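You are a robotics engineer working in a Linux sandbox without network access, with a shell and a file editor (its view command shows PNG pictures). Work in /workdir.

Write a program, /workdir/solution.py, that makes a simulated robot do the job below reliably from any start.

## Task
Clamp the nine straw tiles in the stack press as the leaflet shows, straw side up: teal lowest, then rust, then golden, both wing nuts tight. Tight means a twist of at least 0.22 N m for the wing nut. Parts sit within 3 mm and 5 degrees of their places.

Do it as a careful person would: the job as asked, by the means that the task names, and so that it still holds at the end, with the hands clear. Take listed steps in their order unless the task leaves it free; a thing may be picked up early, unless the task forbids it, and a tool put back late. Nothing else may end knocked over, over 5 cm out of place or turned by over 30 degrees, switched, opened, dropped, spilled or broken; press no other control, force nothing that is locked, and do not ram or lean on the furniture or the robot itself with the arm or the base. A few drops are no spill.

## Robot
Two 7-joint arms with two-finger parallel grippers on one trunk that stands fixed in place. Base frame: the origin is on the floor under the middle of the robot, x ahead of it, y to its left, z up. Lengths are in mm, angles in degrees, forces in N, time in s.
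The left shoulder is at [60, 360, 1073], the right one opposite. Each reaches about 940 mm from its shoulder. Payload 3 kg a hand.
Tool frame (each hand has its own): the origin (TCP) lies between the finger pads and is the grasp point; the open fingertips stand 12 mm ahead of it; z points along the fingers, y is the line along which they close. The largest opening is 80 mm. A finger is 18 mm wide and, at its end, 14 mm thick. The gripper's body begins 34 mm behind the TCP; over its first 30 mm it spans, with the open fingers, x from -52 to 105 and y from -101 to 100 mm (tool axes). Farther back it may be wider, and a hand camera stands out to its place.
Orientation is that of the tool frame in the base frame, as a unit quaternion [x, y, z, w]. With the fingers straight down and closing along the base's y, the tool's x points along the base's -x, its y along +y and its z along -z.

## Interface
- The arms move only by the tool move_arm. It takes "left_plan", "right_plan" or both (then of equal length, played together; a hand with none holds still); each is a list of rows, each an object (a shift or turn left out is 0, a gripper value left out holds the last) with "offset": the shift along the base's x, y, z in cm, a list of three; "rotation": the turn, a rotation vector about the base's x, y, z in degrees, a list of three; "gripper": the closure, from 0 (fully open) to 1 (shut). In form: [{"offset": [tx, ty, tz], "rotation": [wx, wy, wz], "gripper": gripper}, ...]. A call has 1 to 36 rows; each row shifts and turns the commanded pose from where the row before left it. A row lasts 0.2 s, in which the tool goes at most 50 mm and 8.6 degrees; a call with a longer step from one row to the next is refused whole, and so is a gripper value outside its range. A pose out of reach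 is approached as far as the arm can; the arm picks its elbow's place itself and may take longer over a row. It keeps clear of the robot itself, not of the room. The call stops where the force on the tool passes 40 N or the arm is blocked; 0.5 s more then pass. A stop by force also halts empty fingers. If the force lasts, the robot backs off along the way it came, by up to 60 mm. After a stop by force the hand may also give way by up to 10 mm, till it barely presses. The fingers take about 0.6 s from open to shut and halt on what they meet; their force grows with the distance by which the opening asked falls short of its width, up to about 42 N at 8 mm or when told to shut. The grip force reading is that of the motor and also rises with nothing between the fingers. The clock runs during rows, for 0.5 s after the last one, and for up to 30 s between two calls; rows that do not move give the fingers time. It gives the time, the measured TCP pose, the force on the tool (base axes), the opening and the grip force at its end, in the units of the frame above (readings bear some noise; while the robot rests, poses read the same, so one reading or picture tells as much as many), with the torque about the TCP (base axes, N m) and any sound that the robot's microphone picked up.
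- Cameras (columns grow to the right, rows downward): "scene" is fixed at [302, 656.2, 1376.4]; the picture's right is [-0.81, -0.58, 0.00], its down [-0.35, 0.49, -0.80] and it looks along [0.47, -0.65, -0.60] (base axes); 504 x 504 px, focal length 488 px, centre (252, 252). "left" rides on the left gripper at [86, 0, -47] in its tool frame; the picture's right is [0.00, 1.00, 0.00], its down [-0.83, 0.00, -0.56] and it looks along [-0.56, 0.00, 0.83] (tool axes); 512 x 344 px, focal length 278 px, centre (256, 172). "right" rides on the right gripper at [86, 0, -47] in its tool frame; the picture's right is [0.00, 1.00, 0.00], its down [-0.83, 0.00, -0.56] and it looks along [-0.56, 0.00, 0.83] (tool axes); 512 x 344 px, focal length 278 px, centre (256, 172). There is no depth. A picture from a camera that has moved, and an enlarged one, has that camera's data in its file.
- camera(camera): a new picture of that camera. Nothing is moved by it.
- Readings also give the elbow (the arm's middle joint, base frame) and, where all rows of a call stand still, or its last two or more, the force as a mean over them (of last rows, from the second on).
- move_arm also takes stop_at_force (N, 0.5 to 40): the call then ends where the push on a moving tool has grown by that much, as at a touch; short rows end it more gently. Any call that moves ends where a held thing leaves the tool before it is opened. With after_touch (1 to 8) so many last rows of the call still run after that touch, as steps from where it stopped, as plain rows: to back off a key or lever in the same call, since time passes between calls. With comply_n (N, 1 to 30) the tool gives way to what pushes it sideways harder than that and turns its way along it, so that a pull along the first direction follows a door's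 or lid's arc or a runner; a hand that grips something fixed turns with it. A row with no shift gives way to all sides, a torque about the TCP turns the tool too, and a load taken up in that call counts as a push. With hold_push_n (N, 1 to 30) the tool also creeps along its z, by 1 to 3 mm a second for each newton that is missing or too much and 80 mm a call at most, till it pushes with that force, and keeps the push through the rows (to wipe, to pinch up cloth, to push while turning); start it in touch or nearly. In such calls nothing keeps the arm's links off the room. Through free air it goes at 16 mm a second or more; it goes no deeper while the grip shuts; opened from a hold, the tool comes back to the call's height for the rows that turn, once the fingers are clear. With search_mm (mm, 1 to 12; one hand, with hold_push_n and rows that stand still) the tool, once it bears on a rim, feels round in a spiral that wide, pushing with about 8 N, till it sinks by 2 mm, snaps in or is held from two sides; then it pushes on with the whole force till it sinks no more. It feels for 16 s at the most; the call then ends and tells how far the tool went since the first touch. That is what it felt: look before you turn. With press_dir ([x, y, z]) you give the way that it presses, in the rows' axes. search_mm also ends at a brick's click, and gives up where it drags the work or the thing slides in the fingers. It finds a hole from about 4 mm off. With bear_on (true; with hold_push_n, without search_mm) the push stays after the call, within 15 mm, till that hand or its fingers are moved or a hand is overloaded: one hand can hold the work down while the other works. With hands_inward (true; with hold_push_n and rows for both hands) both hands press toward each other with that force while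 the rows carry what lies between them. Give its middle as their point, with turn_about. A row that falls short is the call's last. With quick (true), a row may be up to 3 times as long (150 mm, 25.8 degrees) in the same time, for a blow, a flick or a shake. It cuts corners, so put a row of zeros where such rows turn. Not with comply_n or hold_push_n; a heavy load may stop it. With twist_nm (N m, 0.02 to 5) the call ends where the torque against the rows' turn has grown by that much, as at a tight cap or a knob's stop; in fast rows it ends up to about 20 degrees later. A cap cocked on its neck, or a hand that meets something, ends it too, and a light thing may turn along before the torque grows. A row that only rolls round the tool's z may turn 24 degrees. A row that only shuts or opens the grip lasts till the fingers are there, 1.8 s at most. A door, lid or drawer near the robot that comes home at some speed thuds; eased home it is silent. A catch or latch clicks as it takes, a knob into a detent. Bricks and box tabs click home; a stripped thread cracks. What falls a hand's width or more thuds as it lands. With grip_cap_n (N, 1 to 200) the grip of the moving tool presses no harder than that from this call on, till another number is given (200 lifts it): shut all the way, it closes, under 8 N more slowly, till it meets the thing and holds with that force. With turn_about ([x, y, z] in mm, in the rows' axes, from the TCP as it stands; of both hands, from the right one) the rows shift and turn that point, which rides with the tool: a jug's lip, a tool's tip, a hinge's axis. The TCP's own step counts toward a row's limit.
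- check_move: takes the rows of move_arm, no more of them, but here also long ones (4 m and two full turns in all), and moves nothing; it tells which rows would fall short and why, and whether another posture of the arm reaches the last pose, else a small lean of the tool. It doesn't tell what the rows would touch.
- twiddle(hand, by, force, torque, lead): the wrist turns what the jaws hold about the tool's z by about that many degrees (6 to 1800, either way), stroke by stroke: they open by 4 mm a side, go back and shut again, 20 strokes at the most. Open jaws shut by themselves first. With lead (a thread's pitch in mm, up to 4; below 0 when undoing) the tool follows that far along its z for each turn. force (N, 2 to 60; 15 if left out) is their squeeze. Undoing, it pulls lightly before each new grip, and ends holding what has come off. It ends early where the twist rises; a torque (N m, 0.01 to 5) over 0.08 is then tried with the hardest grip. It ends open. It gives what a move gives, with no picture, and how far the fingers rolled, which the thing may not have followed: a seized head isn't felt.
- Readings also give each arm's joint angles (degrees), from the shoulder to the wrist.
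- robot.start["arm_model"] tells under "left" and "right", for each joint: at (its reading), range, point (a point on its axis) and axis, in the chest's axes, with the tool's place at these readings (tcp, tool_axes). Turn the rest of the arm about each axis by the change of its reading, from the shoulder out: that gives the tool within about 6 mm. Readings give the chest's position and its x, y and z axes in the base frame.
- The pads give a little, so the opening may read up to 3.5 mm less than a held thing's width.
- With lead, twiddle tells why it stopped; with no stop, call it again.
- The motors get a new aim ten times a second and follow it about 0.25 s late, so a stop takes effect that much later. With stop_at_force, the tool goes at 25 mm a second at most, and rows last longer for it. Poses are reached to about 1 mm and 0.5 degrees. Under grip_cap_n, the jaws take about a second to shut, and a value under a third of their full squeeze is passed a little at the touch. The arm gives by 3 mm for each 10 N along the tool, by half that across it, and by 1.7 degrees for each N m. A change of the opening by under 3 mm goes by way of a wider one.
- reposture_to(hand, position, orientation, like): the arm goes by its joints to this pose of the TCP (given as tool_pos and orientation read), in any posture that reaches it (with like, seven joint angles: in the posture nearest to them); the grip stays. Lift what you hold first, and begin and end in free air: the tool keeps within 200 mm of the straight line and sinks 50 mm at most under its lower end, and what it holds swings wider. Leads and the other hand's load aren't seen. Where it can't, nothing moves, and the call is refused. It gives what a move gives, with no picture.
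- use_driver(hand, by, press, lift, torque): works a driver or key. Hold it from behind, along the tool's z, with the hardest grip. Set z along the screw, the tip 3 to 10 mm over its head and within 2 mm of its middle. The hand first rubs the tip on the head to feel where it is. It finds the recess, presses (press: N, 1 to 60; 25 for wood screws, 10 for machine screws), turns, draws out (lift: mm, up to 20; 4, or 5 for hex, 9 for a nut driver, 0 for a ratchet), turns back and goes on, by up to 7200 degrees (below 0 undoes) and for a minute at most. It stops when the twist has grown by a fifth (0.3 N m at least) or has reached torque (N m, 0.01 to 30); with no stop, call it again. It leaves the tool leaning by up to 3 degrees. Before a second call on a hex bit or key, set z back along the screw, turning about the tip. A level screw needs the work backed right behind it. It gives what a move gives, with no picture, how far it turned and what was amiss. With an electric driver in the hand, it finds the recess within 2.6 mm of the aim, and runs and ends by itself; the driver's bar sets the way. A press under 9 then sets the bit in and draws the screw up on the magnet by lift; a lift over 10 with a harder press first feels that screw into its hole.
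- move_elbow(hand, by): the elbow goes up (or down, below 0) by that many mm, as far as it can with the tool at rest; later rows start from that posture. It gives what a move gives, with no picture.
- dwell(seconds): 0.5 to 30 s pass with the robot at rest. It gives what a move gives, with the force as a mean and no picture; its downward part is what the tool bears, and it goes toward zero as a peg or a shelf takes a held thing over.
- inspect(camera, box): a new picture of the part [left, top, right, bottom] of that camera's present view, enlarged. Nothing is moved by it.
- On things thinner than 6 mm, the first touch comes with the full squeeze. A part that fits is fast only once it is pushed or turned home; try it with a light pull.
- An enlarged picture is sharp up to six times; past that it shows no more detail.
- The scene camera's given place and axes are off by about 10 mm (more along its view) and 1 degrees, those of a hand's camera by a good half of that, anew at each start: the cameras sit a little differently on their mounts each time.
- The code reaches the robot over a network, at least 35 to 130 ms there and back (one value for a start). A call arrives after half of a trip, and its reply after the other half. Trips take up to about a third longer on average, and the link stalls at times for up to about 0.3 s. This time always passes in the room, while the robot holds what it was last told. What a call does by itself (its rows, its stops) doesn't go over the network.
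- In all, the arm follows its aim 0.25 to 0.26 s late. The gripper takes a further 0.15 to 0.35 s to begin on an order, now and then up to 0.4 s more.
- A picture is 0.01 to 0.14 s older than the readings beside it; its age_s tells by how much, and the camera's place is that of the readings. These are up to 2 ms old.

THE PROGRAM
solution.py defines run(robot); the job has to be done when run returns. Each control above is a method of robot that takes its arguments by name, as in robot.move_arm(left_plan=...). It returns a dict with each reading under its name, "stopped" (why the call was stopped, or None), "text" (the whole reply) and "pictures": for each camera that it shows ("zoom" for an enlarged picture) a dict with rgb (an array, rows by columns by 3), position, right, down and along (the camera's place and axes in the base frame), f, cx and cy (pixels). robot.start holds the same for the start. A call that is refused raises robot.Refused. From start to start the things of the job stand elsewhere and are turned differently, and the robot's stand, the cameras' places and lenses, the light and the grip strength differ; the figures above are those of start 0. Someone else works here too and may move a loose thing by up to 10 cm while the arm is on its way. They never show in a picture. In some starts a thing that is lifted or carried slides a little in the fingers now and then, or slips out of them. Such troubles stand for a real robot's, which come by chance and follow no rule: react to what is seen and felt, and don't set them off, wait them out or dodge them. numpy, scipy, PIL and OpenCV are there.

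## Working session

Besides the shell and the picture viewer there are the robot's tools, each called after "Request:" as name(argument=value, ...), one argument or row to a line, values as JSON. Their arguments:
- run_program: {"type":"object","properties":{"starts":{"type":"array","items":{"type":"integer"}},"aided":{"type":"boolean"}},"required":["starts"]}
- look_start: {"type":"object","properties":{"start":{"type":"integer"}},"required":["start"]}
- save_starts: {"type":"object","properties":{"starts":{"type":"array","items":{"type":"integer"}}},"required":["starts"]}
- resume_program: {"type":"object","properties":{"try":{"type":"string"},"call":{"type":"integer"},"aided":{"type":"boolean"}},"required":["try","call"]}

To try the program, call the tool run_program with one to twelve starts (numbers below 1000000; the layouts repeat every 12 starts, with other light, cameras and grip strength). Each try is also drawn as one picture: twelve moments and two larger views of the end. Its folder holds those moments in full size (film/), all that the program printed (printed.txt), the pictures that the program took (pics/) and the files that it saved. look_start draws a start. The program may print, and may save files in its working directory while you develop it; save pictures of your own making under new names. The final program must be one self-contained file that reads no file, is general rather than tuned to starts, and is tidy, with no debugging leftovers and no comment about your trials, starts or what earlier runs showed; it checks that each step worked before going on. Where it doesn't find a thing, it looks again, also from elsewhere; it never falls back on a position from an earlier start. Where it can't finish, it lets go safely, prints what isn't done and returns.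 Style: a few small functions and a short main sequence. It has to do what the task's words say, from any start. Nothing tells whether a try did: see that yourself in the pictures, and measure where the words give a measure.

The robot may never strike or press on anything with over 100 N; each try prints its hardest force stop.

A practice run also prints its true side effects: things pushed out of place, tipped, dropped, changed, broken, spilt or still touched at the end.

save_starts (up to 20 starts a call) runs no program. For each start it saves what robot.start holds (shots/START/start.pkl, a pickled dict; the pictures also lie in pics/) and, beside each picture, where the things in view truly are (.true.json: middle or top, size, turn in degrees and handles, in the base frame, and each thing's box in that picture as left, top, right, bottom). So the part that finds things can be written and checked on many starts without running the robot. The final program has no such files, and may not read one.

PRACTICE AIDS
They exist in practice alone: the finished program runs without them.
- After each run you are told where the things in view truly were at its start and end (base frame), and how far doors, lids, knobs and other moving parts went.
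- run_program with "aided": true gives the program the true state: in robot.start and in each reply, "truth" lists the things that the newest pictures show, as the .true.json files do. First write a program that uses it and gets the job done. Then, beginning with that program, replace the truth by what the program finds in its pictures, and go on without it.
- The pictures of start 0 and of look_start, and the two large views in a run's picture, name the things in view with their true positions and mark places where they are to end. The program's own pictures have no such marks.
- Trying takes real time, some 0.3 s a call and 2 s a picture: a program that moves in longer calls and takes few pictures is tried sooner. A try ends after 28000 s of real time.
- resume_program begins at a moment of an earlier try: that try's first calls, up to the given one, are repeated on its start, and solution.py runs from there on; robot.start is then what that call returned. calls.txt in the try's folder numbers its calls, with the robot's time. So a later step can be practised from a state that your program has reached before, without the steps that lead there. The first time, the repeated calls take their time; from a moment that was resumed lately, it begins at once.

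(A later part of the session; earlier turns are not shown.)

```bash
cd /workdir && cat src/00* src/10* src/20* src/30* src/40* 2>/dev/null
```

```text
"""Loads the stack press: teal tiles, caul, rust tiles, caul, golden tiles, bar, washers, wing nuts."""
from collections import namedtuple
from copy import copy
from itertools import islice, product

import cv2
import numpy as np
from numpy.linalg import inv, norm
from scipy.ndimage import gaussian_filter1d
from scipy.optimize import least_squares
from scipy.spatial.transform import Rotation


class Trouble(Exception):
    """A step did not work."""


# ---------------------------------------------------------------- geometry

def pose(x=0.0, y=0.0, z=0.0, rx=0.0, ry=0.0, rz=0.0):
    """A 4 x 4 pose from a shift (mm) and a rotation vector (degrees)."""
    m = np.eye(4)
    m[:3, :3] = Rotation.from_rotvec([rx, ry, rz], degrees=True).as_matrix()
    m[:3, 3] = x, y, z
    return m


def hand_pose(x, y, z, yaw=0.0, lean=0.0, roll=0.0):
    """Fingers down; at yaw 0 the camera is on the robot's side, and lean tips the hand that way."""
    return pose(x, y, z, rz=yaw) @ pose(ry=180 - lean) @ pose(rx=roll)


def apply(m, points):
    return np.asarray(points, float) @ m[:3, :3].T + m[:3, 3]


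def turn_of(m):
    return Rotation.from_matrix(m[:3, :3]).as_rotvec(degrees=True)


def yaw_of(m):
    return np.degrees(np.arctan2(m[1, 0], m[0, 0]))


def tilt_of(m):
    return np.degrees(np.arccos(np.clip(m[2, 2], -1, 1)))


def gap(a, b):
    """Distance (mm) and angle (degrees) between two poses."""
    return norm(a[:3, 3] - b[:3, 3]), norm(turn_of(inv(a) @ b))


def level_grid(x_range, y_range, z, step):
    x, y = np.meshgrid(np.arange(*x_range, step), np.arange(*y_range, step))
    return np.dstack([x, y, np.full(x.shape, z)]).astype(float)


def hidden(eye, points, frame, box):
    """Which points are hidden from the eye by a box (two corners, in the given frame)."""
    eye, points = apply(inv(frame), eye), apply(inv(frame), points)
    hits = (np.array(box)[:, None] - eye) / (points.reshape(-1, 3) - eye + 1e-9)
    enter, leave = hits.min(0).max(-1), hits.max(0).min(-1)
    return ((enter < leave) & (enter < 1) & (leave > 0)).reshape(points.shape[:-1])


def distance_to(boxes, points):
    """The least distance between some boxes (two corners each) and some points."""
    boxes = np.array(boxes, float)
    beyond = np.maximum(np.maximum(boxes[:, :1] - points, points - boxes[:, 1:]), 0)
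    return np.sqrt((beyond ** 2).sum(-1).min(initial=1e6))


# ---------------------------------------------------------------- pictures

class View:
    """A hand camera's picture, with the camera's pose and the boxes (frame, corners) that block its sight."""

    def __init__(self, picture, blockers):
        self.rgb, self.f = picture["rgb"], picture["f"]
        self.shades = np.log(self.rgb.astype(np.float32) + 40)
        self.centre = np.array([picture["cx"], picture["cy"]]) - 0.5
        self.stated = np.eye(4)
        axes = np.column_stack([picture["right"], picture["down"], picture["along"]])
        self.stated[:3, :3] = Rotation.from_matrix(axes).as_matrix()
        self.stated[:3, 3] = picture["position"]
        self.camera, self.blockers = self.stated, blockers

    def project(self, points):
        q = apply(inv(self.camera), points)
        return q[..., :2] / np.maximum(q[..., 2:], 1.0) * self.f + self.centre

    def shows(self, points, margin=3):
        """Which points lie in the picture and are not behind a blocker."""
        uv = self.project(points)
        seen = ((uv > margin) & (uv < np.array(self.rgb.shape[1::-1]) - 1 - margin)).all(-1)
        for frame, box in self.blockers:
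            seen[seen] = ~hidden(self.camera[:3, 3], points[seen], frame, box)
        return seen

    def past(self, things):
        """The same view, with these things in the way too."""
        view = copy(self)
        view.blockers = self.blockers + [(thing.at, box) for thing in things for box in thing.kind.boxes]
        return view

    def from_above(self, grid):
        """The picture's colours at a grid of places, and where these can be seen."""
        uv = self.project(grid).astype(np.float32)
        return cv2.remap(self.rgb, uv[..., 0], uv[..., 1], cv2.INTER_CUBIC), self.shows(grid)


def find_mount_error(views, table_z):
    """The camera's offset on its mount: the one with which rays to the same features meet."""
    step = 0.6
    grid = level_grid((560, 1000), (-300, 300), table_z + 15, step)
    sift, found = cv2.SIFT_create(contrastThreshold=0.015), []
    for view in views:
        colours, seen = view.from_above(grid)
        seen = cv2.erode(seen.astype(np.uint8), np.ones((15, 15), np.uint8))
        keys, codes = sift.detectAndCompute(cv2.cvtColor(colours, cv2.COLOR_RGB2GRAY), seen)
        found.append((grid[0, 0] + [[(k.pt[0] - 0.25) * step, (k.pt[1] - 0.25) * step, 0] for k in keys], codes))
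    pairs = []
    for i in range(len(views)):
        for j in range(i):
            for best, second in cv2.BFMatcher().knnMatch(found[i][1], found[j][1], k=2):
                a, b = found[i][0][best.queryIdx], found[j][0][best.trainIdx]
                if best.distance < 0.75 * second.distance and norm(a - b) < 40:
                    pairs.append([(i, *apply(inv(views[i].camera), a)), (j, *apply(inv(views[j].camera), b))])
    pairs = np.array(pairs)
    stated = np.array([view.stated for view in views])[pairs[..., 0].astype(int)]

    def misses(error):
        cameras = stated @ pose(*error)
        rays = np.einsum("nkij,nkj->nki", cameras[..., :3, :3], pairs[..., 1:])
        across = np.cross(rays[:, 0], rays[:, 1])
        return ((cameras[:, 0, :3, 3] - cameras[:, 1, :3, 3]) * across).sum(1) / norm(across, axis=1)

    error = np.zeros(6)
    for scale in (2.0, 0.5, 0.2):
        error = least_squares(misses, error, loss="cauchy", f_scale=scale).x
    return pose(*error), int((abs(misses(error)) < 0.3).sum())


# ---------------------------------------------------------------- fitting outlines
# An outline is an array of edge samples: point, direction and the normals of the two faces that meet there.

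def prism(corners, low, high, spacing=3.0, rims=(0, 1), uprights=True):
    """Edges of an upright prism over counter-clockwise corners; rims: 0 is the lower one, 1 the upper."""
    corners, rows = np.array(corners, float), []
    sides = np.roll(corners, -1, 0) - corners
    normals = sides[:, ::-1] * [1, -1] / norm(sides, axis=1, keepdims=True)
    for k, (start, side, normal) in enumerate(zip(corners, sides, normals)):
        count = max(1, round(norm(side) / spacing))
        for place in start + np.outer((np.arange(count) + 0.5) / count, side):
            rows += [[(*place, (low, high)[rim]), (*side / norm(side), 0), (*normal, 0), (0, 0, 2 * rim - 1)]
                     for rim in rims]
        if uprights:
            rows += [[(*start, z), (0, 0, 1), (*normal, 0), (*normals[k - 1], 0)]
                     for z in np.arange(low + 2, high - 1, spacing)]
    return np.array(rows)


def rectangle(length, width, x=0.0):
    return np.array([(-1, -1), (1, -1), (1, 1), (-1, 1)]) * [length / 2, width / 2] + [x, 0]


def circle(diameter, x=0.0, count=24):
    angles = np.arange(count) * 2 * np.pi / count
    return np.column_stack([np.cos(angles), np.sin(angles)]) * diameter / 2 / np.cos(np.pi / count) + [x, 0]


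def rim(corners, z, spacing=3.0):
    return prism(corners, z, z, spacing, rims=(1,), uprights=False)


def rounded_block(length, width, height, radius):
    """The level edges of a block, rounded off in facets of 20 degrees."""
    rings = []
    for angle in np.radians(range(-70, 71, 20)):
        inset = 2 * radius * (1 - np.cos(angle))
        ring = rim(rectangle(length - inset, width - inset),
                   (height - radius if angle > 0 else radius) + radius * np.sin(angle))
        ring[:, 3], ring[:, 2] = (ring[:, 2] * np.cos(a) + [0, 0, np.sin(a)] for a in angle + np.radians([-10, 10]))
        rings.append(ring)
    return np.vstack(rings)


def moved(outline, m):
    outline = outline @ m[:3, :3].T
    outline[:, 0] += m[:3, 3]
    return outline


def edge_profiles(view, outline, at, reach):
    """Edge strength across the visible samples (out to reach, mm), and how a change of pose shifts each."""
    points, directions, face_a, face_b = moved(outline, at).transpose(1, 0, 2)
    sight = view.camera[:3, 3] - points
    facing = np.sort([(sight * face_a).sum(1), (sight * face_b).sum(1)], 0) / norm(sight, axis=1)
    rounded = (face_a * face_b).sum(1) > 0.9
    keep = np.where(rounded, facing.prod(0) < 0, facing[1] > 0.03) & view.shows(points)
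    points, across = points[keep], np.cross(sight[keep], directions[keep])
    across /= norm(across, axis=1, keepdims=True)
    local = across @ at[:3, :3]
    shifts = np.hstack([local, np.radians(np.cross(outline[keep, 0], local))])
    if not keep.any():
        return np.zeros((0, STEPS.size)), shifts
    line = points[:, None] + across[:, None] * (reach * STEPS)[:, None]
    colours = 0
    for along in (-0.7, 0, 0.7):
        uv = view.project(line + along * directions[keep][:, None]).astype(np.float32)
        colours += cv2.remap(view.shades, uv[..., 0], uv[..., 1], cv2.INTER_LINEAR, borderMode=cv2.BORDER_REPLICATE)
    pixel = np.median(norm(sight[keep], axis=1)) / view.f
    blur = max(0.6, 0.6 * pixel / (reach * (STEPS[1] - STEPS[0])))
    strength = norm(gaussian_filter1d(colours / 3, blur, axis=1, order=1, mode="nearest"), axis=2) * blur
    return strength / (strength.max(1, keepdims=True) + 0.02), shifts


STEPS = np.linspace(-1, 1, 41)


def fit(outline, guess, views, spread, reach):
    """Move the outline from its guess onto the pictures' edges.

    spread: how far off the guess may be, per axis of the part (mm, degrees); reach: the same for an edge (mm).
    Gives the pose and the share of samples that lie on an edge."""
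    spread, change, share = np.array(spread, float), np.zeros(6), 0.0
    pixel = min(norm(view.camera[:3, 3] - guess[:3, 3]) / view.f for view in views)
    finest = max(1.2, 3 * pixel)
    trials = np.random.default_rng(0).uniform(-1, 1, (2500, 6)) * spread
    for stage, span in enumerate([reach, max(finest, reach / 2), max(finest, reach / 4), finest, finest]):
        found = [edge_profiles(view, outline, guess @ pose(*change), span) for view in views]
        strength, shifts = (np.vstack(part) for part in zip(*found))
        if len(shifts) < 10:
            return guess, 0.0
        step, rows = np.zeros(6), np.arange(len(shifts))
        if stage < 2:
            tried = trials / 3 ** stage
            wide = np.pad(gaussian_filter1d(strength, 1.5, axis=1), ((0, 0), (1, 1)))
            cells = np.clip(np.rint(tried @ shifts.T / span * 20) + 21, 0, 42).astype(int)
            step = tried[wide[rows, cells].sum(1).argmax()]
        window = np.exp(-0.5 * ((STEPS - (shifts @ step)[:, None] / span) / (0.25 if stage < 2 else 0.5)) ** 2)
        peak = (strength * window)[:, 1:-1].argmax(1) + 1
        before, top, after = (strength[rows, peak + k] for k in (-1, 0, 1))
        nudge = np.clip((after - before) / np.maximum(2 * (2 * top - before - after), 1e-6), -1.5, 1.5)
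        offsets = (STEPS[peak] + nudge / 20) * span
        for _ in range(6):
            misses = (offsets - shifts @ step) / (span / 6)
            weights = top ** 2 / (1 + misses ** 2) / (span / 3) ** 2
            prior = 1 / spread ** 2
            step = np.linalg.solve(shifts.T * weights @ shifts + np.diag(prior),
                                   shifts.T * weights @ offsets - prior * change)
        change = change + step
        share = np.mean((abs(misses) < 2) & (top > 0.4))
    return guess @ pose(*change), share


# ---------------------------------------------------------------- the parts
# Each part's origin is the middle of its underside, with x along its length.

TABLE, STUDS, STUD_TIP, POCKETS, BEAD, PITCH = 740, (110, -110), 109, (60, 0, -60), 2, 1.25


Grip = namedtuple("Grip", "cost tool span")  # tool: the tool's pose in the part's frame; span: between the fingers


def grips(span, tip_gap, offsets=(0,), leans=(0,), yaw=0):
    """Grips with the fingertips tip_gap above the part's underside, at these offsets along it."""
    return [Grip(abs(lean) / 5 + abs(offset - np.mean(offsets)) / 5,
                 hand_pose(offset, 0, tip_gap + 9 * abs(np.sin(np.radians(lean))), yaw, lean) @ pose(z=-12), span)
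            for offset, lean in product(offsets, leans)]


class Kind:
    """size: length, width, height; turns: its symmetry about z; tints: see TINTS."""

    def __init__(self, name, size, outline, tints, turns, grips=(), footprint=None):
        self.name, self.size, self.outline = name, np.array(size), outline
        self.tints, self.turns, self.grips = tints, turns, grips
        self.footprint = rectangle(*size[:2]) if footprint is None else np.array(footprint)
        self.boxes = [np.array([(-0.5, -0.5, 0), (0.5, 0.5, 1)]) * size]
        shares = np.linspace(0, 1, int(size[1] / 8) + 2)
        border = rim(self.footprint, size[2], 4)[:, 0]
        self.surface = np.vstack([border * [1, share, 1] for share in shares])


class Thing:
    def __init__(self, kind, at):
        self.kind, self.at = kind, at

    def corners(self):
        return apply(self.at, np.pad(self.kind.footprint, ((0, 0), (0, 1))))

    def covers(self, points, margin):
        return (abs(apply(inv(self.at), points)[..., :2]) < self.kind.size[:2] / 2 + margin).all(-1)


def beads(z):
    return np.vstack([rim(rectangle(179, 56), z + BEAD)]
                     + [rim(rectangle(49.6, 49.6, x)[::-1], z + BEAD) for x in POCKETS])


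def plank(height):
    return np.vstack([prism(rectangle(254, 56), 0, height)]
                     + [rim(circle(9.7, x)[::-1], height) for x in STUDS])


def caul():
    edges = plank(12)
    return np.vstack([edges[(abs(edges[:, 0, 0]) > 90) | (edges[:, 0, 2] < 12)], beads(12)])


def ring(diameter, bore, height):
    return np.vstack([prism(circle(diameter, count=36), 0, height), rim(circle(bore)[::-1], height)])


def wings():
    wing = prism([(8.5, 3), (17.5, 6), (20.8, 17.5), (18.8, 21.5), (13, 21.5), (6, 10.5)], -2.2, 2.2, 1.5)
    wing = wing[(wing[:, 0, 0] > 9) & (abs(wing[:, 1, 2]) < 0.5)]
    return np.vstack([moved(wing, pose(rz=turn) @ pose(rx=90)) for turn in (0, 180)])


def tile(name, *tints):
    return Kind(name, (48, 48, 10), prism(rectangle(48, 48), 0, 10, spacing=2), (*tints, "glare"), 4,
                grips(48, 3.5, range(-15, 16, 5), range(-35, 26, 5)))


PLANK_GRIPS = grips(56, 2, range(-80, -39, 10), range(-30, 21, 10))
BASE = Kind("base", (270, 90, 22), np.vstack([beads(22), rounded_block(270, 90, 22, 3)]
            + [prism(circle(8, x), 80, STUD_TIP - 2, rims=()) for x in STUDS]), ("grey", "brass"), 2)
BASE.boxes += [np.array([(x - 4, -4, 22), (x + 4, 4, STUD_TIP)]) for x in STUDS]
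BASE.surface = np.vstack([BASE.surface] + [np.c_[circle(8, x, 8), [z] * 8]
                                           for x in STUDS for z in range(STUD_TIP, 20, -5)])
CAUL = Kind("caul", (254, 56, 12), caul(), ("straw", "brass"), 2, PLANK_GRIPS)
for board in (BASE, CAUL):
    board.boxes.append(np.array([(-90, -28, 0), (90, 28, board.size[2] + BEAD)]))
BAR = Kind("pressure bar", (254, 56, 18), plank(18), ("walnut", "rust"), 2, PLANK_GRIPS)
TEAL, RUST = tile("teal tile", "teal"), tile("rust tile", "rust", "walnut")
GOLDEN = tile("golden tile", "straw", "brass")
HUB_GRIPS = grips(17, 3, yaw=22.5) + grips(17, 3, yaw=-22.5)
NUT = Kind("wing nut", (42, 17.6, 22), np.vstack([ring(17.6, 8.4, 10), wings()]), ("brass", "straw", "glare"), 2,
           HUB_GRIPS + grips(42, 8, yaw=90), [(-21, -3), (0, -10), (21, -3), (21, 3), (0, 10), (-21, 3)])
WASHER = Kind("washer", (24, 24, 8), ring(24, 9.3, 8), ("grey", "glare"), 12, grips(24, 1.5), circle(24))
PLANKS, TILES = (CAUL, BAR), (TEAL, RUST, GOLDEN)
LOOSE = (*PLANKS, *TILES, NUT, WASHER)
```

```bash
cd /workdir && cat src/45* src/50*
```

```text
# ---------------------------------------------------------------- finding parts

# Surface tints: log(red / green) and log(blue / green), less those of the table.
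TINTS = dict(table=(0, 0), shadow=(-0.35, -0.35), teal=(-0.65, 0.35), rust=(0.88, -0.44), straw=(0.44, -0.27),
             walnut=(0.65, -0.33), grey=(0.25, 0.24), brass=(0.46, -1.05))
STEP = 2
GRID = level_grid((530, 1130), (-600, 600), TABLE + 7, STEP)


def label_tints(view, grid):
    """A mask for each tint, as seen from above; and where the view shows anything."""
    def tint_of(colours):
        logs = np.log(colours + 8.0)
        return np.stack([logs[..., 0] - logs[..., 1], logs[..., 2] - logs[..., 1], logs[..., 1]], -1)

    pixels = tint_of(view.rgb[::4, ::4]).reshape(-1, 3)
    green = pixels[(pixels[:, :2] < -0.07).all(1)]
    table = np.median(green[green[:, 2] >= np.median(green[:, 2])], 0) if len(green) else np.zeros(3)
    colours, seen = view.from_above(grid)
    tint = tint_of(colours) - table
    nearest = norm(tint[..., None, :2] - np.array(list(TINTS.values())), axis=-1).argmin(-1)
    masks = {name: seen & (nearest == k) for k, name in enumerate(TINTS)}
    masks["glare"] = masks["grey"] & (tint[..., 2] > 0.2)
    return masks, seen


def stencil(kind, yaw, step):
    """Masks of a part's footprint and of a band round it, each summing to one."""
    half = int((norm(kind.size[:2]) / 2 + 16) / step)
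    body = np.zeros((2 * half + 1,) * 2, np.uint8)
    corners = kind.footprint @ pose(rz=yaw)[:2, :2].T / step + half
    cv2.fillConvexPoly(body, np.rint(corners * 16).astype(np.int32), 1, shift=4)
    distance = cv2.distanceTransform(1 - body, cv2.DIST_L2, 3) * step
    inside, band = np.float32(cv2.erode(body, None)), np.float32((distance > 6) & (distance < 14))
    return inside / inside.sum(), band / band.sum()


def likely_places(kind, filled, crowded):
    """Poses at which the part's footprint is filled with its own tints and has free table round it."""
    every = 2 if kind.size[0] > 100 else 1
    grid, filled, crowded = (np.float32(layer[::every, ::every]) for layer in (GRID, filled, crowded))
    yaws = np.arange(0, 360 / kind.turns, 4 if every > 1 else 15)
    scores = np.array([cv2.filter2D(filled, -1, inside) - cv2.filter2D(crowded, -1, band)
                       for inside, band in (stencil(kind, yaw, every * STEP) for yaw in yaws)])
    best, turn = scores.max(0), scores.argmax(0)
    while best.max() > 0.55:
        cell = np.unravel_index(best.argmax(), best.shape)
        guess = Thing(kind, pose(*grid[cell][:2], TABLE, rz=yaws[turn[cell]]))
        best[guess.covers(grid, 10)] = 0
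        yield guess.at


def blobs(mask):
    """The numbered blobs of a mask, without their thin parts, and each one's area (mm^2)."""
    solid = cv2.morphologyEx(np.uint8(mask), cv2.MORPH_OPEN, np.ones((5, 5)))
    _, labels, stats, _ = cv2.connectedComponentsWithStats(solid)
    return labels, np.r_[0, stats[1:, cv2.CC_STAT_AREA] * STEP ** 2]


def bulky(mask, seen):
    """The blobs that are too large for small parts, or run out of the view."""
    labels, areas = blobs(mask)
    large = areas > 9000
    large[labels[cv2.dilate(np.uint8(~seen), None, borderValue=1) > 0]] = True
    return cv2.dilate(np.uint8(large[labels] & (labels > 0)), None, iterations=2) > 0


def explained(view, thing):
    return thing.covers(GRID, 4) | hidden(view.camera[:3, 3], GRID - [0, 0, 7], thing.at, thing.kind.boxes[0])


def detect(view, kinds):
    """The parts that lie flat on the table; and masks of anything else, of white and of all that is seen."""
    masks, seen = label_tints(view, GRID)
    other, things = seen & ~masks["table"] & ~masks["shadow"], []
    for kind in kinds:
        own = other & np.any([masks[name] for name in kind.tints], 0)
        if kind.size[0] < 100:
            own &= ~bulky(other, seen)
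        filled = own * (1 - 0.3 * masks["glare"] * (kind is not WASHER))
        for guess in likely_places(kind, filled, 0.8 * other + 0.3 * ~seen):
            at, share = fit(kind.outline, guess, [view], (6, 6, 1, 0.1, 0.1, min(20, 800 / kind.size[0])), 9)
            thing = Thing(kind, at)
            if share > 0.5 and view.shows(thing.corners()).all() and at[1, 3] < 480:
                things.append(thing)
                other &= ~explained(view, thing)
    return things, other, masks["glare"], seen


def leaflet_face(mask):
    """Points on the leaflet, which leans back from the straight front edge of its blob."""
    front = GRID[np.arange(len(mask)), mask.argmax(1)][mask.any(1)]
    if not len(front):
        return front

    def edge_at(yaw):
        local = apply(pose(rz=-yaw), front)
        return local[abs(local[:, 0] - np.percentile(local[:, 0], 10)) < 5]

    yaw = max(range(-40, 41), key=lambda yaw: len(edge_at(yaw)))
    (x, low, _), (_, high, _) = edge_at(yaw).min(0), edge_at(yaw).max(0)
    face = level_grid((x, x + 200), (low - 3, high + 6), TABLE, 4).reshape(-1, 3)
    face[:, 2] += np.minimum(2.2 * (face[:, 0] - x) + 4, 275)
    return apply(pose(rz=yaw), face)


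class Bench:
    """What is known of the table: the stack (base first), the loose parts, the leaflet and any clutter."""

    def __init__(self):
        self.stack, self.loose = [], []
        self.clutter, self.leaflet = np.zeros((2, *GRID.shape[:2]), bool)

    def update(self, view):
        view = view.past(self.stack)
        things, other, white, seen = detect(view, LOOSE)
        for old in self.loose:
            replaced = any(new.covers(old.at[:3, 3], 5) for new in things)
            if not replaced and not seen[old.covers(GRID, 12)].all():
                things.append(old)
                other &= ~explained(view, old)
        self.loose = things
        labels, areas = blobs(other)
        paper = (areas > 9000) & (np.bincount(labels[white], minlength=len(areas)) * STEP ** 2 > 0.4 * areas)
        self.leaflet |= np.maximum.accumulate(paper[labels], axis=1)
        self.clutter[seen] = ((labels > 0) & (GRID[..., 0] > 570))[seen]

    def past_others(self, view, thing):
        return view.past([other for other in self.stack + self.loose if other is not thing])

    def measure_stack(self, view):
        """Move the stack, as one piece, to where the view shows it."""
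        base, edges = self.stack[0], []
        for thing in self.stack:
            outline = moved(thing.kind.outline, thing.at)
            edges.append(outline[self.past_others(view, thing).shows(outline[:, 0])])
        at, share = fit(moved(np.vstack(edges), inv(base.at)), base.at, [view], (3, 3, 1, 0.02, 0.02, 0.5), 5)
        if share < 0.4:
            raise Trouble("the press is not where it was")
        change = pose(*at[:3, 3], rz=yaw_of(at)) @ inv(base.at)
        for thing in self.stack:
            thing.at = change @ thing.at

    def obstacles(self, but=None):
        """Points on everything that stands on the table."""
        clutter = GRID[::3, ::3][(self.clutter & ~self.leaflet)[::3, ::3]] + [0, 0, 48]
        return np.vstack([clutter, leaflet_face(self.leaflet)]
                         + [apply(thing.at, thing.kind.surface) for thing in self.stack + self.loose if thing is not but])


# ---------------------------------------------------------------- the hands

# The gripper behind its fingers, as boxes in the tool frame: body (two), lug, camera (two), its mount, wrist.
GRIPPER = [[(-24, -104, -50), (23, 104, -31)], [(-33, -104, -110), (33, 104, -50)],
           [(-55, -21, -110), (-24, 21, -40)], [(68, -17, -71), (109, 17, -53)], [(81, -17, -71), (103, 17, -44)],
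           [(23, -25, -110), (109, 25, -71)], [(-60, -60, -260), (60, 60, -100)]]


def fingers(width):
    """Boxes round both fingers: their ends and their thicker roots."""
    right = np.array([[(-9, width / 2, -12), (9, width / 2 + 14, 12)],
                      [(-11, width / 2, -34), (11, width / 2 + 26, -12)]])
    return [*right, *np.sort(right * [1, -1, 1], axis=1)]


def clearance(at, boxes, points):
    """How far boxes that ride with the tool stay from the points, with the tool at this pose."""
    local = apply(inv(at), points)
    boxes = np.array(boxes, float)
    near = ((local > boxes.min((0, 1)) - 30) & (local < boxes.max((0, 1)) + 30)).all(1)
    return distance_to(boxes, local[near])


class Hand:
    """One arm with its gripper and camera. load is the held part, with its pose in the tool frame."""

    def __init__(self, robot, side):
        self.robot, self.side, self.sign = robot, side, {"left": 1, "right": -1}[side]
        self.shoulder = np.add(robot.start["chest position"], robot.start["arm_model"][side]["point"][0])
        self.mount_error, self.height_error, self.load = np.eye(4), np.eye(4), None
        self.note(robot.start)

    def note(self, reply):
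        self.at = self.height_error @ pose(*reply[f"{self.side}_tool_pos"])
        self.at[:3, :3] = Rotation.from_quat(reply[f"{self.side}_orientation"]).as_matrix()
        self.width = reply[f"{self.side}_width"]
        self.force = np.array(reply.get(f"{self.side}_mean force", reply[f"{self.side}_ft_force"]))
        self.moment = np.array(reply[f"{self.side}_moment"])
        return reply["stopped"]

    def look(self):
        picture = self.robot.camera(camera=self.side)["pictures"][self.side]
        view = View(picture, [(self.at, box + [[-2], [2]]) for box in fingers(self.width + 2)])
        view.camera = self.height_error @ view.stated @ self.mount_error
        return view

    def middle_yaw(self, at):
        """The yaw at which the last joint is in the middle of its range."""
        x, y, _ = at[:3, 3] - self.shoulder
        return np.degrees(np.arctan2(y, x)) - 45 * self.sign

    def stance(self, at):
        """The arguments of hand_pose for this pose, with the yaw that the wrist can take."""
        yaw, lean, roll = Rotation.from_matrix(at[:3, :3] * [-1, 1, -1]).as_euler("ZYX", degrees=True)
        middle = self.middle_yaw(at)
        return np.array([*at[:3, 3], (yaw - middle + 180) % 360 - 180 + middle, -lean, -roll])

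    def spare_reach(self, at):
        """How much further the arm could stretch (mm); below 0 where it or its wrist cannot take the pose."""
        if abs(self.stance(at)[3] - self.middle_yaw(at)) > 150:
            return -1
        x, y, z = apply(inv(at), self.shoulder)
        return 714 - np.hypot(np.hypot(x, y) - 88, z + 207)

    def play(self, rows, **options):
        """Run the rows; gives why they were stopped, if they were."""
        for first in range(0, len(rows), 36):
            stop = self.note(self.robot.move_arm(**{f"{self.side}_plan": rows[first:first + 36]}, **options))
            if stop:
                return stop
        return None

    def between(self, start, end, step=40):
        a, b = self.stance(start), self.stance(end)
        return np.linspace(a, b, 2 + int(max(norm((b - a)[:3]) / step, norm((b - a)[3:]) / 7)))

    def move(self, end, step=40, **options):
        return self.play(rows_through(self.between(self.at, end, step)), **options)

    def settle(self, end, tolerance=0.6, point=(0, 0, 0)):
        """Go to the pose and trim a point of the tool, as finely as the joints' steps allow; gives its miss (mm)."""
        for _ in range(6):
            miss = apply(end, point) - apply(self.at, point)
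            if gap(self.at, end)[1] > 0.5 or norm(miss) > 20:
                stop = self.move(end, 25)
            elif norm(miss * [1, 1, 0.6]) > tolerance:
                stop = self.play([{"offset": (miss / 10).tolist()}, {}, {}])
            else:
                break
            if stop:
                raise Trouble(f"the {self.side} hand was stopped ({stop})")
        return norm(apply(end, point) - apply(self.at, point))

    def rise(self, height):
        return self.move(pose(z=height) @ self.at, 15)

    def bear_down(self, force, path=(), rest=3, **options):
        """Press down lightly while following a level path (mm, from where the hand is)."""
        steps = np.diff([(0, 0), *path], axis=0) / 10
        rows = [{}] * rest + [{"offset": [x, y, 0]} for x, y in steps.tolist()] + [{}] * 2
        return self.play(rows, hold_push_n=force, press_dir=[0, 0, -1], **options)

    def feel_in(self):
        """Feel round till the held part sits in its pocket or on its stud; tells whether it does."""
        return "sank" in (self.bear_down(4, search_mm=4) or "")

    def wriggle_down(self):
        """Sink by a centimetre in small circles and swings, then give way to what pushes from the side."""
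        force, moment, count = self.force, self.moment, np.arange(34)
        swell = np.minimum(1, np.minimum(count, count[::-1]) / 3)
        path = np.zeros((len(count), 6))
        path[:, :4] = np.c_[1.5 * swell * np.cos(count * np.pi / 4), 1.5 * swell * np.sin(count * np.pi / 4),
                            -count / 3, 0.7 * swell * np.sin(count * np.pi / 3)]
        if not self.play(rows_through(self.stance(self.at) + path), stop_at_force=15):
            x, y, _ = np.clip(0.04 * (self.force - force), -0.2, 0.2).tolist()
            turn = float(np.clip(2.5 * (self.moment - moment)[2], -1, 1))
            self.play([{"offset": [x, y, 0], "rotation": [0, 0, turn]}, {}, {}])

    def roll(self, angle, step, **options):
        """Turn about the upright by this many degrees, in rows of about step degrees."""
        count = int(np.ceil(abs(angle) / step))
        return self.play([{"rotation": [0, 0, angle / count]}] * count + [{}] * 2, **options)

    def drawn_in(self, stance):
        """The stance, brought as much nearer to the shoulder as its reach asks."""
        inward = np.r_[self.shoulder[:2] - stance[:2], 0, 0, 0, 0]
        return stance + inward / norm(inward) * 1.2 * max(0, -self.spare_reach(hand_pose(*stance)))

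    def travel(self, end, obstacles):
        """Go up as far as is needed to clear the obstacles, across, and down to the pose."""
        boxes = GRIPPER + fingers(self.width)
        if self.load:
            corners = apply(self.load.at, list(product(*self.load.kind.boxes[0].T)))
            boxes.append([corners.min(0), corners.max(0)])
        line = self.between(self.at, end, 30)
        for height in np.arange(TABLE + 50, 1150, 10):
            path = np.array([self.drawn_in(np.r_[x, y, max(z, height), turn]) for x, y, z, *turn in line])
            if all(clearance(hand_pose(*stance), boxes, obstacles) > 18 for stance in path):
                break
        stop = self.play(rows_through(self.between(self.at, hand_pose(*path[0]))) + rows_through(path))
        if stop or gap(self.at, hand_pose(*path[-1]))[0] > 10 or self.settle(end, 2) > 6:
            raise Trouble(f"the {self.side} hand did not get where it should ({stop})")

    def set_width(self, width):
        self.play([{"gripper": float(np.clip(1 - width / 80, 0, 1))}] + [{}] * 3)


def rows_through(stances):
    """Rows from stance to stance, and a rest at the end."""
    poses = [hand_pose(*stance) for stance in stances]
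    return [{"offset": ((b - a)[:3, 3] / 10).tolist(), "rotation": turn_of(b @ inv(a)).tolist()}
            for a, b in zip(poses, poses[1:])] + [{}] * 2
```

```bash
cd /workdir && cat src/60* src/70* src/80* src/90*
```

```text
# ---------------------------------------------------------------- choosing grips

OPEN_BY = 10
Way = namedtuple("Way", "cost at")  # at: the one of the part's like poses to which the grip is fitted
Carry = namedtuple("Carry", "cost hand grip thing start end final", defaults=[True])


def best_way(hand, kind, grip, at, obstacles, tilts):
    """The cheapest way for the hand to hold a part at this place, if there is any."""
    boxes, ways = GRIPPER + fingers(grip.span + OPEN_BY), []
    for turn, tilt in product(np.arange(kind.turns) * 360 / kind.turns, tilts):
        part = at @ pose(rz=turn) @ pose(z=0.5 * kind.size[1] * np.radians(abs(tilt)), rx=tilt)
        tool = part @ grip.tool
        spare = hand.spare_reach(tool)
        room = clearance(tool, boxes, obstacles) if spare >= 0 else 0
        if room > 1.5:
            twist = abs(hand.stance(tool)[3] - hand.middle_yaw(tool))
            wallward = max(0, -apply(tool, [0, 0, -207])[1] - 420)
            cost = 40 / min(room, 10) + max(0, 12 - spare) / 2 + 3 * abs(tilt) + twist / 100 + wallward / 4
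            ways.append(Way(cost, part))
    return min(ways, key=lambda way: way.cost, default=None)


def ways_at(hands, kind, at, obstacles, tilts=(0,)):
    """The best way for each hand and each numbered grip that works at this place."""
    obstacles = obstacles[(obstacles[:, 2] > at[2, 3] + 3) & (norm(obstacles[:, :2] - at[:2, 3], axis=1) < 300)]
    ways = {(hand, number): best_way(hand, kind, grip, at, obstacles, tilts)
            for hand in hands if norm(at[:3, 3] - hand.shoulder) < 1050 for number, grip in enumerate(kind.grips)}
    return {key: way for key, way in ways.items() if way}


def cheapest(thing, starts, ends):
    """The cheapest carry with a hand and a grip that work at both ends, if there is any."""
    carries = []
    for (hand, number), start in starts.items():
        if (hand, number) in ends:
            grip, end = thing.kind.grips[number], ends[hand, number]
            carries.append(Carry(grip.cost + start.cost + end.cost, hand, grip, thing, start.at, end.at))
    return min(carries, key=lambda carry: carry.cost, default=None)


def lies_free(thing, obstacles, margin):
    return not thing.covers(obstacles, margin).any()


def free_spots(bench, thing, near):
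    """Poses on the open table in front, square to the press, the nearest first."""
    obstacles, yaw = bench.obstacles(thing), yaw_of(bench.stack[0].at)
    places = level_grid((600, 800), (-360, 391), TABLE, 30).reshape(-1, 3)
    for place in sorted(places, key=lambda place: norm(place - near)):
        if lies_free(Thing(thing.kind, pose(*place, rz=yaw)), obstacles, 25):
            yield pose(*place, rz=yaw)


def plan_carry(bench, hands, thing, ends):
    """A carry straight to the press or, if that is better, to a spot from where there is one; else None."""
    obstacles = bench.obstacles(thing)
    starts = ways_at(hands, thing.kind, thing.at, obstacles)
    direct = cheapest(thing, starts, ends)
    limit = direct.cost - 25 if direct else np.inf
    if not starts or limit < min(way.cost for way in ends.values()) + 8:
        return direct
    relays = []
    for spot in islice(free_spots(bench, thing, thing.at[:3, 3]), 80):
        there = ways_at(hands, thing.kind, spot, obstacles)
        first, second = cheapest(thing, starts, there), cheapest(thing, there, ends)
        if first and second and second.cost < limit:
            relays.append(first._replace(cost=first.cost + second.cost + 100, final=False))
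        if len(relays) == 5:
            break
    return min(relays, key=lambda carry: carry.cost, default=direct)


def plan_drag(bench, hands, thing):
    """For a part that cannot be gripped where it lies: (hand, tool's pose on the part, shift to a better place)."""
    obstacles, (length, _, height) = bench.obstacles(thing), thing.kind.size
    hand = min(hands, key=lambda hand: norm(thing.at[:3, 3] - hand.shoulder))
    homeward = hand.middle_yaw(thing.at) - 135 * hand.sign

    def fits(tool):
        return hand.spare_reach(tool) > 3 and clearance(tool, GRIPPER + fingers(10), obstacles) > 4

    stances = sorted(product((0, -0.2, 0.2), range(-60, 61, 10), range(10, 46, 5)),
                     key=lambda stance: np.abs(stance) @ (100, 0.5, 1))
    tools = (hand_pose(*apply(thing.at, [along * length, 0, height]), homeward + turn, -lean) @ pose(x=9, z=-12)
             for along, turn, lean in stances)
    drags = []
    for distance, turn in product(range(20, 151, 10), range(-90, 91, 15)):
        shift = apply(pose(rz=homeward + turn), [distance, 0, 0])
        met = np.any([Thing(thing.kind, pose(*part) @ thing.at).covers(obstacles, 3)
                      for part in np.linspace(0.2 * shift, shift, 5)], 0)
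        if not (obstacles[met, 2] > TABLE + 20).any():
            drags.append((distance + abs(turn) / 3 + 200 * met.any(), *shift))
    shifts = (np.array(shift) for _, *shift in sorted(drags))
    shifts = (shift for shift in shifts
              if all(ways_at([hand], thing.kind, pose(*share * shift) @ thing.at, obstacles) for share in (1, 0.6)))
    for shift, tool in product(islice(shifts, 5), islice(filter(fits, tools), 20)):
        if all(fits(pose(*part) @ tool) for part in np.linspace(0.25 * shift, shift, 4)):
            return hand, tool, shift[:2]
    raise Trouble(f"the {thing.kind.name} lies where it cannot be gripped")


def safe_spot(bench, hand):
    """A pose on the open table, near by, at which the hand can put down what it holds."""
    kind, obstacles = hand.load.kind, bench.obstacles()
    grip = Grip(0, inv(hand.load.at), hand.width)
    for spot in free_spots(bench, hand.load, hand.at[:3, 3]):
        way = best_way(hand, kind, grip, spot, obstacles, (0,))
        if way and way.cost < 8:
            return way.at
    raise Trouble(f"there is no room for the {kind.name}")


# ---------------------------------------------------------------- handling the parts

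HOVER = 45
STIR = np.array([*circle(2.4, count=8), *circle(3.6, count=8), (0, 0)])
TILTS = {NUT: (0,), BAR: (0, -2, 2, -3, 3), CAUL: (0, -2, 2, -4, 4)}


class Fitter:
    """The two hands at work on the bench."""

    def __init__(self, robot):
        self.bench = Bench()
        self.left, self.right = self.hands = Hand(robot, "left"), Hand(robot, "right")

    @property
    def base(self):
        return self.bench.stack[0].at

    def park(self, hand):
        home = hand_pose(400, 360 * hand.sign, 960)
        if gap(hand.at, home)[0] > 20:
            hand.travel(home, self.bench.obstacles())

    def go(self, hand, end):
        """Take the hand to this pose, with the other one out of its way."""
        self.park(self.right if hand is self.left else self.left)
        hand.travel(end, self.bench.obstacles())

    def calibrate(self, hand):
        """Find how the hand's camera sits on its mount, from pictures of the press taken from all round."""
        views, s = [], hand.sign
        hand.set_width(80)
        for stance in [(640, 60 * s, 1030), (650, 40 * s, 900, 0, 20), (720, 30 * s, 930, 70 * s, -15),
                       (710, 70 * s, 930, 0, -10, 15 * s), (740, 90 * s, 910, -90 * s, 10),
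                       (760, 90 * s, 920, -130 * s, -20)]:
            self.go(hand, hand_pose(*stance))
            views.append(hand.look())
        hand.mount_error, matches = find_mount_error(views, TABLE)
        for view in views:
            view.camera = view.stated @ hand.mount_error
        bases = detect(views[0], [BASE])[0]
        if matches < 60 or not bases:
            raise Trouble("the press was not found")
        at, _ = fit(BASE.outline, bases[0].at, views, (3, 3, 4, 0.05, 0.05, 1), 5)
        hand.height_error = pose(z=TABLE - at[2, 3])
        self.bench.stack = [Thing(BASE, pose(*at[:2, 3], TABLE, rz=yaw_of(at) % 180))]
        self.bench.update(views[0])

    def survey(self, x, y):
        hand = self.left if y > 0 else self.right
        hand.set_width(80)
        self.go(hand, hand_pose(x, y, 1080))
        self.bench.update(hand.look())

    def find(self, kind):
        """The loose parts of a kind; where none is known, they are looked for."""
        side = 1 if kind in PLANKS else -1
        for x, y in [(590, 280 * side), (590, 20 * side), (590, -280 * side), (700, 380 * side), (680, 150 * side)]:
            if not any(thing.kind is kind for thing in self.bench.loose):
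                self.survey(x, y)
        found = [thing for thing in self.bench.loose if thing.kind is kind]
        if not found:
            raise Trouble(f"no {kind.name} was found")
        return found

    def look_closely(self, hand, thing):
        """Measure a loose part from close by; it counts as loose no longer."""
        view, spread = self.bench.past_others(hand.look(), thing), (5, 5, 0.7, 0.1, 0.1, 200 / thing.kind.size[0])
        thing.at, share = fit(thing.kind.outline, thing.at, [view], spread, 7)
        self.bench.loose.remove(thing)
        if share < 0.6:
            raise Trouble(f"the {thing.kind.name} is not where it was")

    def drag(self, thing):
        """Draw a part over the table with the fingertips."""
        hand, tool, shift = plan_drag(self.bench, self.hands, thing)
        hand.set_width(10)
        self.go(hand, pose(z=10) @ tool)
        hand.bear_down(8, np.linspace((0, 0), shift, 25), rest=8)
        hand.rise(HOVER)
        self.bench.loose.remove(thing)
        self.survey(590, np.clip(thing.at[1, 3], -280, 280))

    def take(self, carry):
        hand, grip, thing = carry.hand, carry.grip, carry.thing
        hand.set_width(grip.span + OPEN_BY)
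        self.go(hand, pose(z=HOVER) @ carry.start @ grip.tool)
        thing.at = carry.start
        self.look_closely(hand, thing)
        tool = thing.at @ grip.tool
        hand.settle(pose(z=thing.kind.size[2] + 4) @ tool, 1)
        if hand.move(tool, 5, stop_at_force=5):
            raise Trouble("the fingers met something")
        hand.settle(tool, 0.8)
        hand.set_width(0)
        if not -4.5 < hand.width - grip.span < 2:
            raise Trouble(f"the {thing.kind.name} was missed")
        aside = (inv(tool) @ hand.at)[:3, 3]
        hand.load = Thing(thing.kind, inv(grip.tool @ pose(x=aside[0], z=aside[2])))
        hand.rise(HOVER)

    def check_load(self, hand, view):
        """See that the part has not slid in the fingers (a plank may droop); gives it as a thing in the room."""
        kind, expected = hand.load.kind, hand.at @ hand.load.at
        spread = (6, 0.5, 6, 0.3, 6 if kind in PLANKS else 1, 0.5)
        at, share = fit(kind.outline, expected, [view.past(self.bench.stack)], spread, 8)
        points = kind.outline[view.shows(apply(expected, kind.outline[:, 0])), 0]
        slide = np.median(norm(view.project(apply(at, points)) - view.project(apply(expected, points)), axis=1))
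        if hand.width < 10 or share < 0.5 or (slide > 7 and kind not in PLANKS):
            raise Trouble(f"the {kind.name} has slipped")
        if kind in PLANKS:
            hand.load.at = inv(hand.at) @ at
        return Thing(kind, hand.at @ hand.load.at)

    def release(self, hand):
        hand.set_width(hand.width + OPEN_BY)
        thing, hand.load = Thing(hand.load.kind, hand.at @ hand.load.at), None
        hand.rise(HOVER)
        return thing

    def set_down(self, hand, at):
        self.go(hand, pose(z=12) @ at @ inv(hand.load.at))
        hand.bear_down(2, rest=8)
        thing = self.release(hand)
        self.bench.loose.append(Thing(thing.kind, pose(*thing.at[:2, 3], TABLE, rz=yaw_of(thing.at))))

    def fetch(self, kind, ends):
        """Bring a part of this kind to where it can be carried to the press from; gives that carry."""
        if not ends:
            raise Trouble(f"the place for the {kind.name} cannot be reached")
        for _ in range(4):
            things = self.find(kind)
            carries = filter(None, (plan_carry(self.bench, self.hands, thing, ends) for thing in things))
            carry = min(carries, key=lambda carry: carry.cost, default=None)
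            if carry is None:
                self.drag(things[0])
            elif carry.final:
                return carry
            else:
                self.take(carry)
                self.set_down(carry.hand, carry.end)
        raise Trouble(f"no {kind.name} could be brought within reach")

    def aim(self, hand, place):
        """Hold the part just over its pocket or stud; gives the tool's pose with the part at its place."""
        kind = hand.load.kind
        entry = BEAD + 3 if kind in TILES else STUD_TIP + 4 - place[2, 3]
        self.go(hand, pose(z=max(HOVER, entry + 10)) @ self.base @ place @ inv(hand.load.at))
        view = hand.look()
        held = self.check_load(hand, view)
        if kind not in PLANKS:
            self.bench.measure_stack(view.past([held]))
        tool = self.base @ place @ inv(hand.load.at)
        if hand.spare_reach(tool) < -3 or clearance(tool, GRIPPER, self.bench.obstacles()) == 0:
            raise Trouble(f"the {kind.name} sits badly in the fingers")
        hand.settle(pose(z=entry) @ tool, point=hand.load.at[:3, 3])
        return tool

    def lower(self, hand, tool):
        """Bring the held part down into its place; tells whether it got there."""
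        def short():
            return (hand.at @ hand.load.at - tool @ hand.load.at)[2, 3]

        if hand.load.kind in PLANKS:
            for _ in range(4):
                if short() > 2.5:
                    hand.wriggle_down()
                    hand.move(pose(z=-short() - 2) @ hand.at, 3, stop_at_force=8)
        elif not hand.feel_in():
            return False
        if hand.load.kind in TILES:
            hand.bear_down(4, STIR)
        return short() < 2.5

    def put(self, hand, place):
        for _ in range(3):
            if self.lower(hand, self.aim(hand, place)):
                return
        raise Trouble(f"the {hand.load.kind.name} does not go down")

    def check_placed(self, hand, thing):
        """See that the part lies at its place; if not, it counts as loose again."""
        view = hand.look()
        self.bench.stack.append(thing)
        self.bench.measure_stack(view)
        at, share = fit(thing.kind.outline, thing.at, [self.bench.past_others(view, thing)], (4, 4, 0.3, 1, 1, 5), 7)
        distance, angle = gap(thing.at, at)
        if share < 0.5 or distance > 3.5 or (angle > 4 and thing.kind is not WASHER):
            self.bench.stack.remove(thing)
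            self.bench.loose.append(Thing(thing.kind, pose(*at[:3, 3], rz=yaw_of(at))))
            raise Trouble(f"the {thing.kind.name} does not lie right")

    def add(self, kind, x, z):
        """Put one part on the stack, x along the press and z above the table."""
        goal, tilts = self.base @ pose(x, 0, z), TILTS.get(kind, (0, -3, 3, -6, 6))
        carry = self.fetch(kind, ways_at(self.hands, kind, goal, self.bench.obstacles(), tilts))
        hand, place = carry.hand, inv(self.base) @ carry.end
        if kind in PLANKS:
            self.go(hand, pose(z=STUD_TIP + 14 - z) @ carry.end @ carry.grip.tool)
            self.bench.measure_stack(hand.look())
        self.take(carry)
        self.put(hand, place)
        self.release(hand)
        self.check_placed(hand, Thing(kind, self.base @ pose(x, 0, z)))

    def recover(self):
        """After trouble: free the hands and look at the table anew."""
        for hand in self.hands:
            if hand.at[0, 3] > 500:
                if hand.load and hand.width > 10:
                    self.set_down(hand, safe_spot(self.bench, hand))
                hand.load = None
                hand.set_width(max(hand.width, 30) + OPEN_BY)
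                hand.rise(HOVER)
                self.survey(590, np.clip(hand.at[1, 3], -280, 280))


# ---------------------------------------------------------------- the wing nuts

SNUG, TIGHT = 0.1, 0.32


class Screwing:
    """The work on one stud's nut, in half turns. tool is the pose at which the next stroke begins."""

    def __init__(self, fitter, x):
        self.fitter, self.x, self.tool, self.nut = fitter, x, None, None
        self.hand = min(fitter.hands, key=lambda hand: norm(apply(fitter.base, [x, 0, 0]) - hand.shoulder))

    def start(self):
        """Set a nut on the stud and turn it on till it holds against a light pull."""
        fitter, hand = self.fitter, self.hand
        tip = pose(*apply(fitter.base, [self.x, 0, STUD_TIP]))
        tool = tip @ hand_pose(0, 0, 15, hand.middle_yaw(tip) + 90)
        ends = {(hand, number): Way(0, tool @ inv(grip.tool)) for number, grip in enumerate(HUB_GRIPS)}
        carry = fitter.fetch(NUT, ends)
        place = inv(fitter.base) @ carry.end
        fitter.take(carry)
        for _ in range(3):
            fitter.put(hand, place)
            self.tool = hand.at
            hand.roll(-180, 12, hold_push_n=4)
            if hand.move(pose(z=4) @ hand.at, 0.5, stop_at_force=3) and hand.width > 10:
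                self.nut, hand.load = Thing(NUT, hand.at @ hand.load.at), None
                fitter.bench.stack.append(self.nut)
                return
        raise Trouble("the wing nut does not catch the thread")


# ---------------------------------------------------------------- the job

def layers():
    """The parts in the leaflet's order, each with its place: along the press and above the table."""
    z = BASE.size[2]
    for kind in (TEAL, CAUL, RUST, CAUL, GOLDEN, BAR, WASHER):
        for x in POCKETS if kind in TILES else STUDS if kind is WASHER else (0,):
            yield kind, x, z
        z += kind.size[2]


def persist(fitter, step, *arguments):
    """Do a step; after trouble, put things in order and try it again."""
    for attempt in range(8):
        try:
            if attempt:
                fitter.recover()
            return step(*arguments)
        except Trouble as trouble:
            last = trouble
    raise last
```

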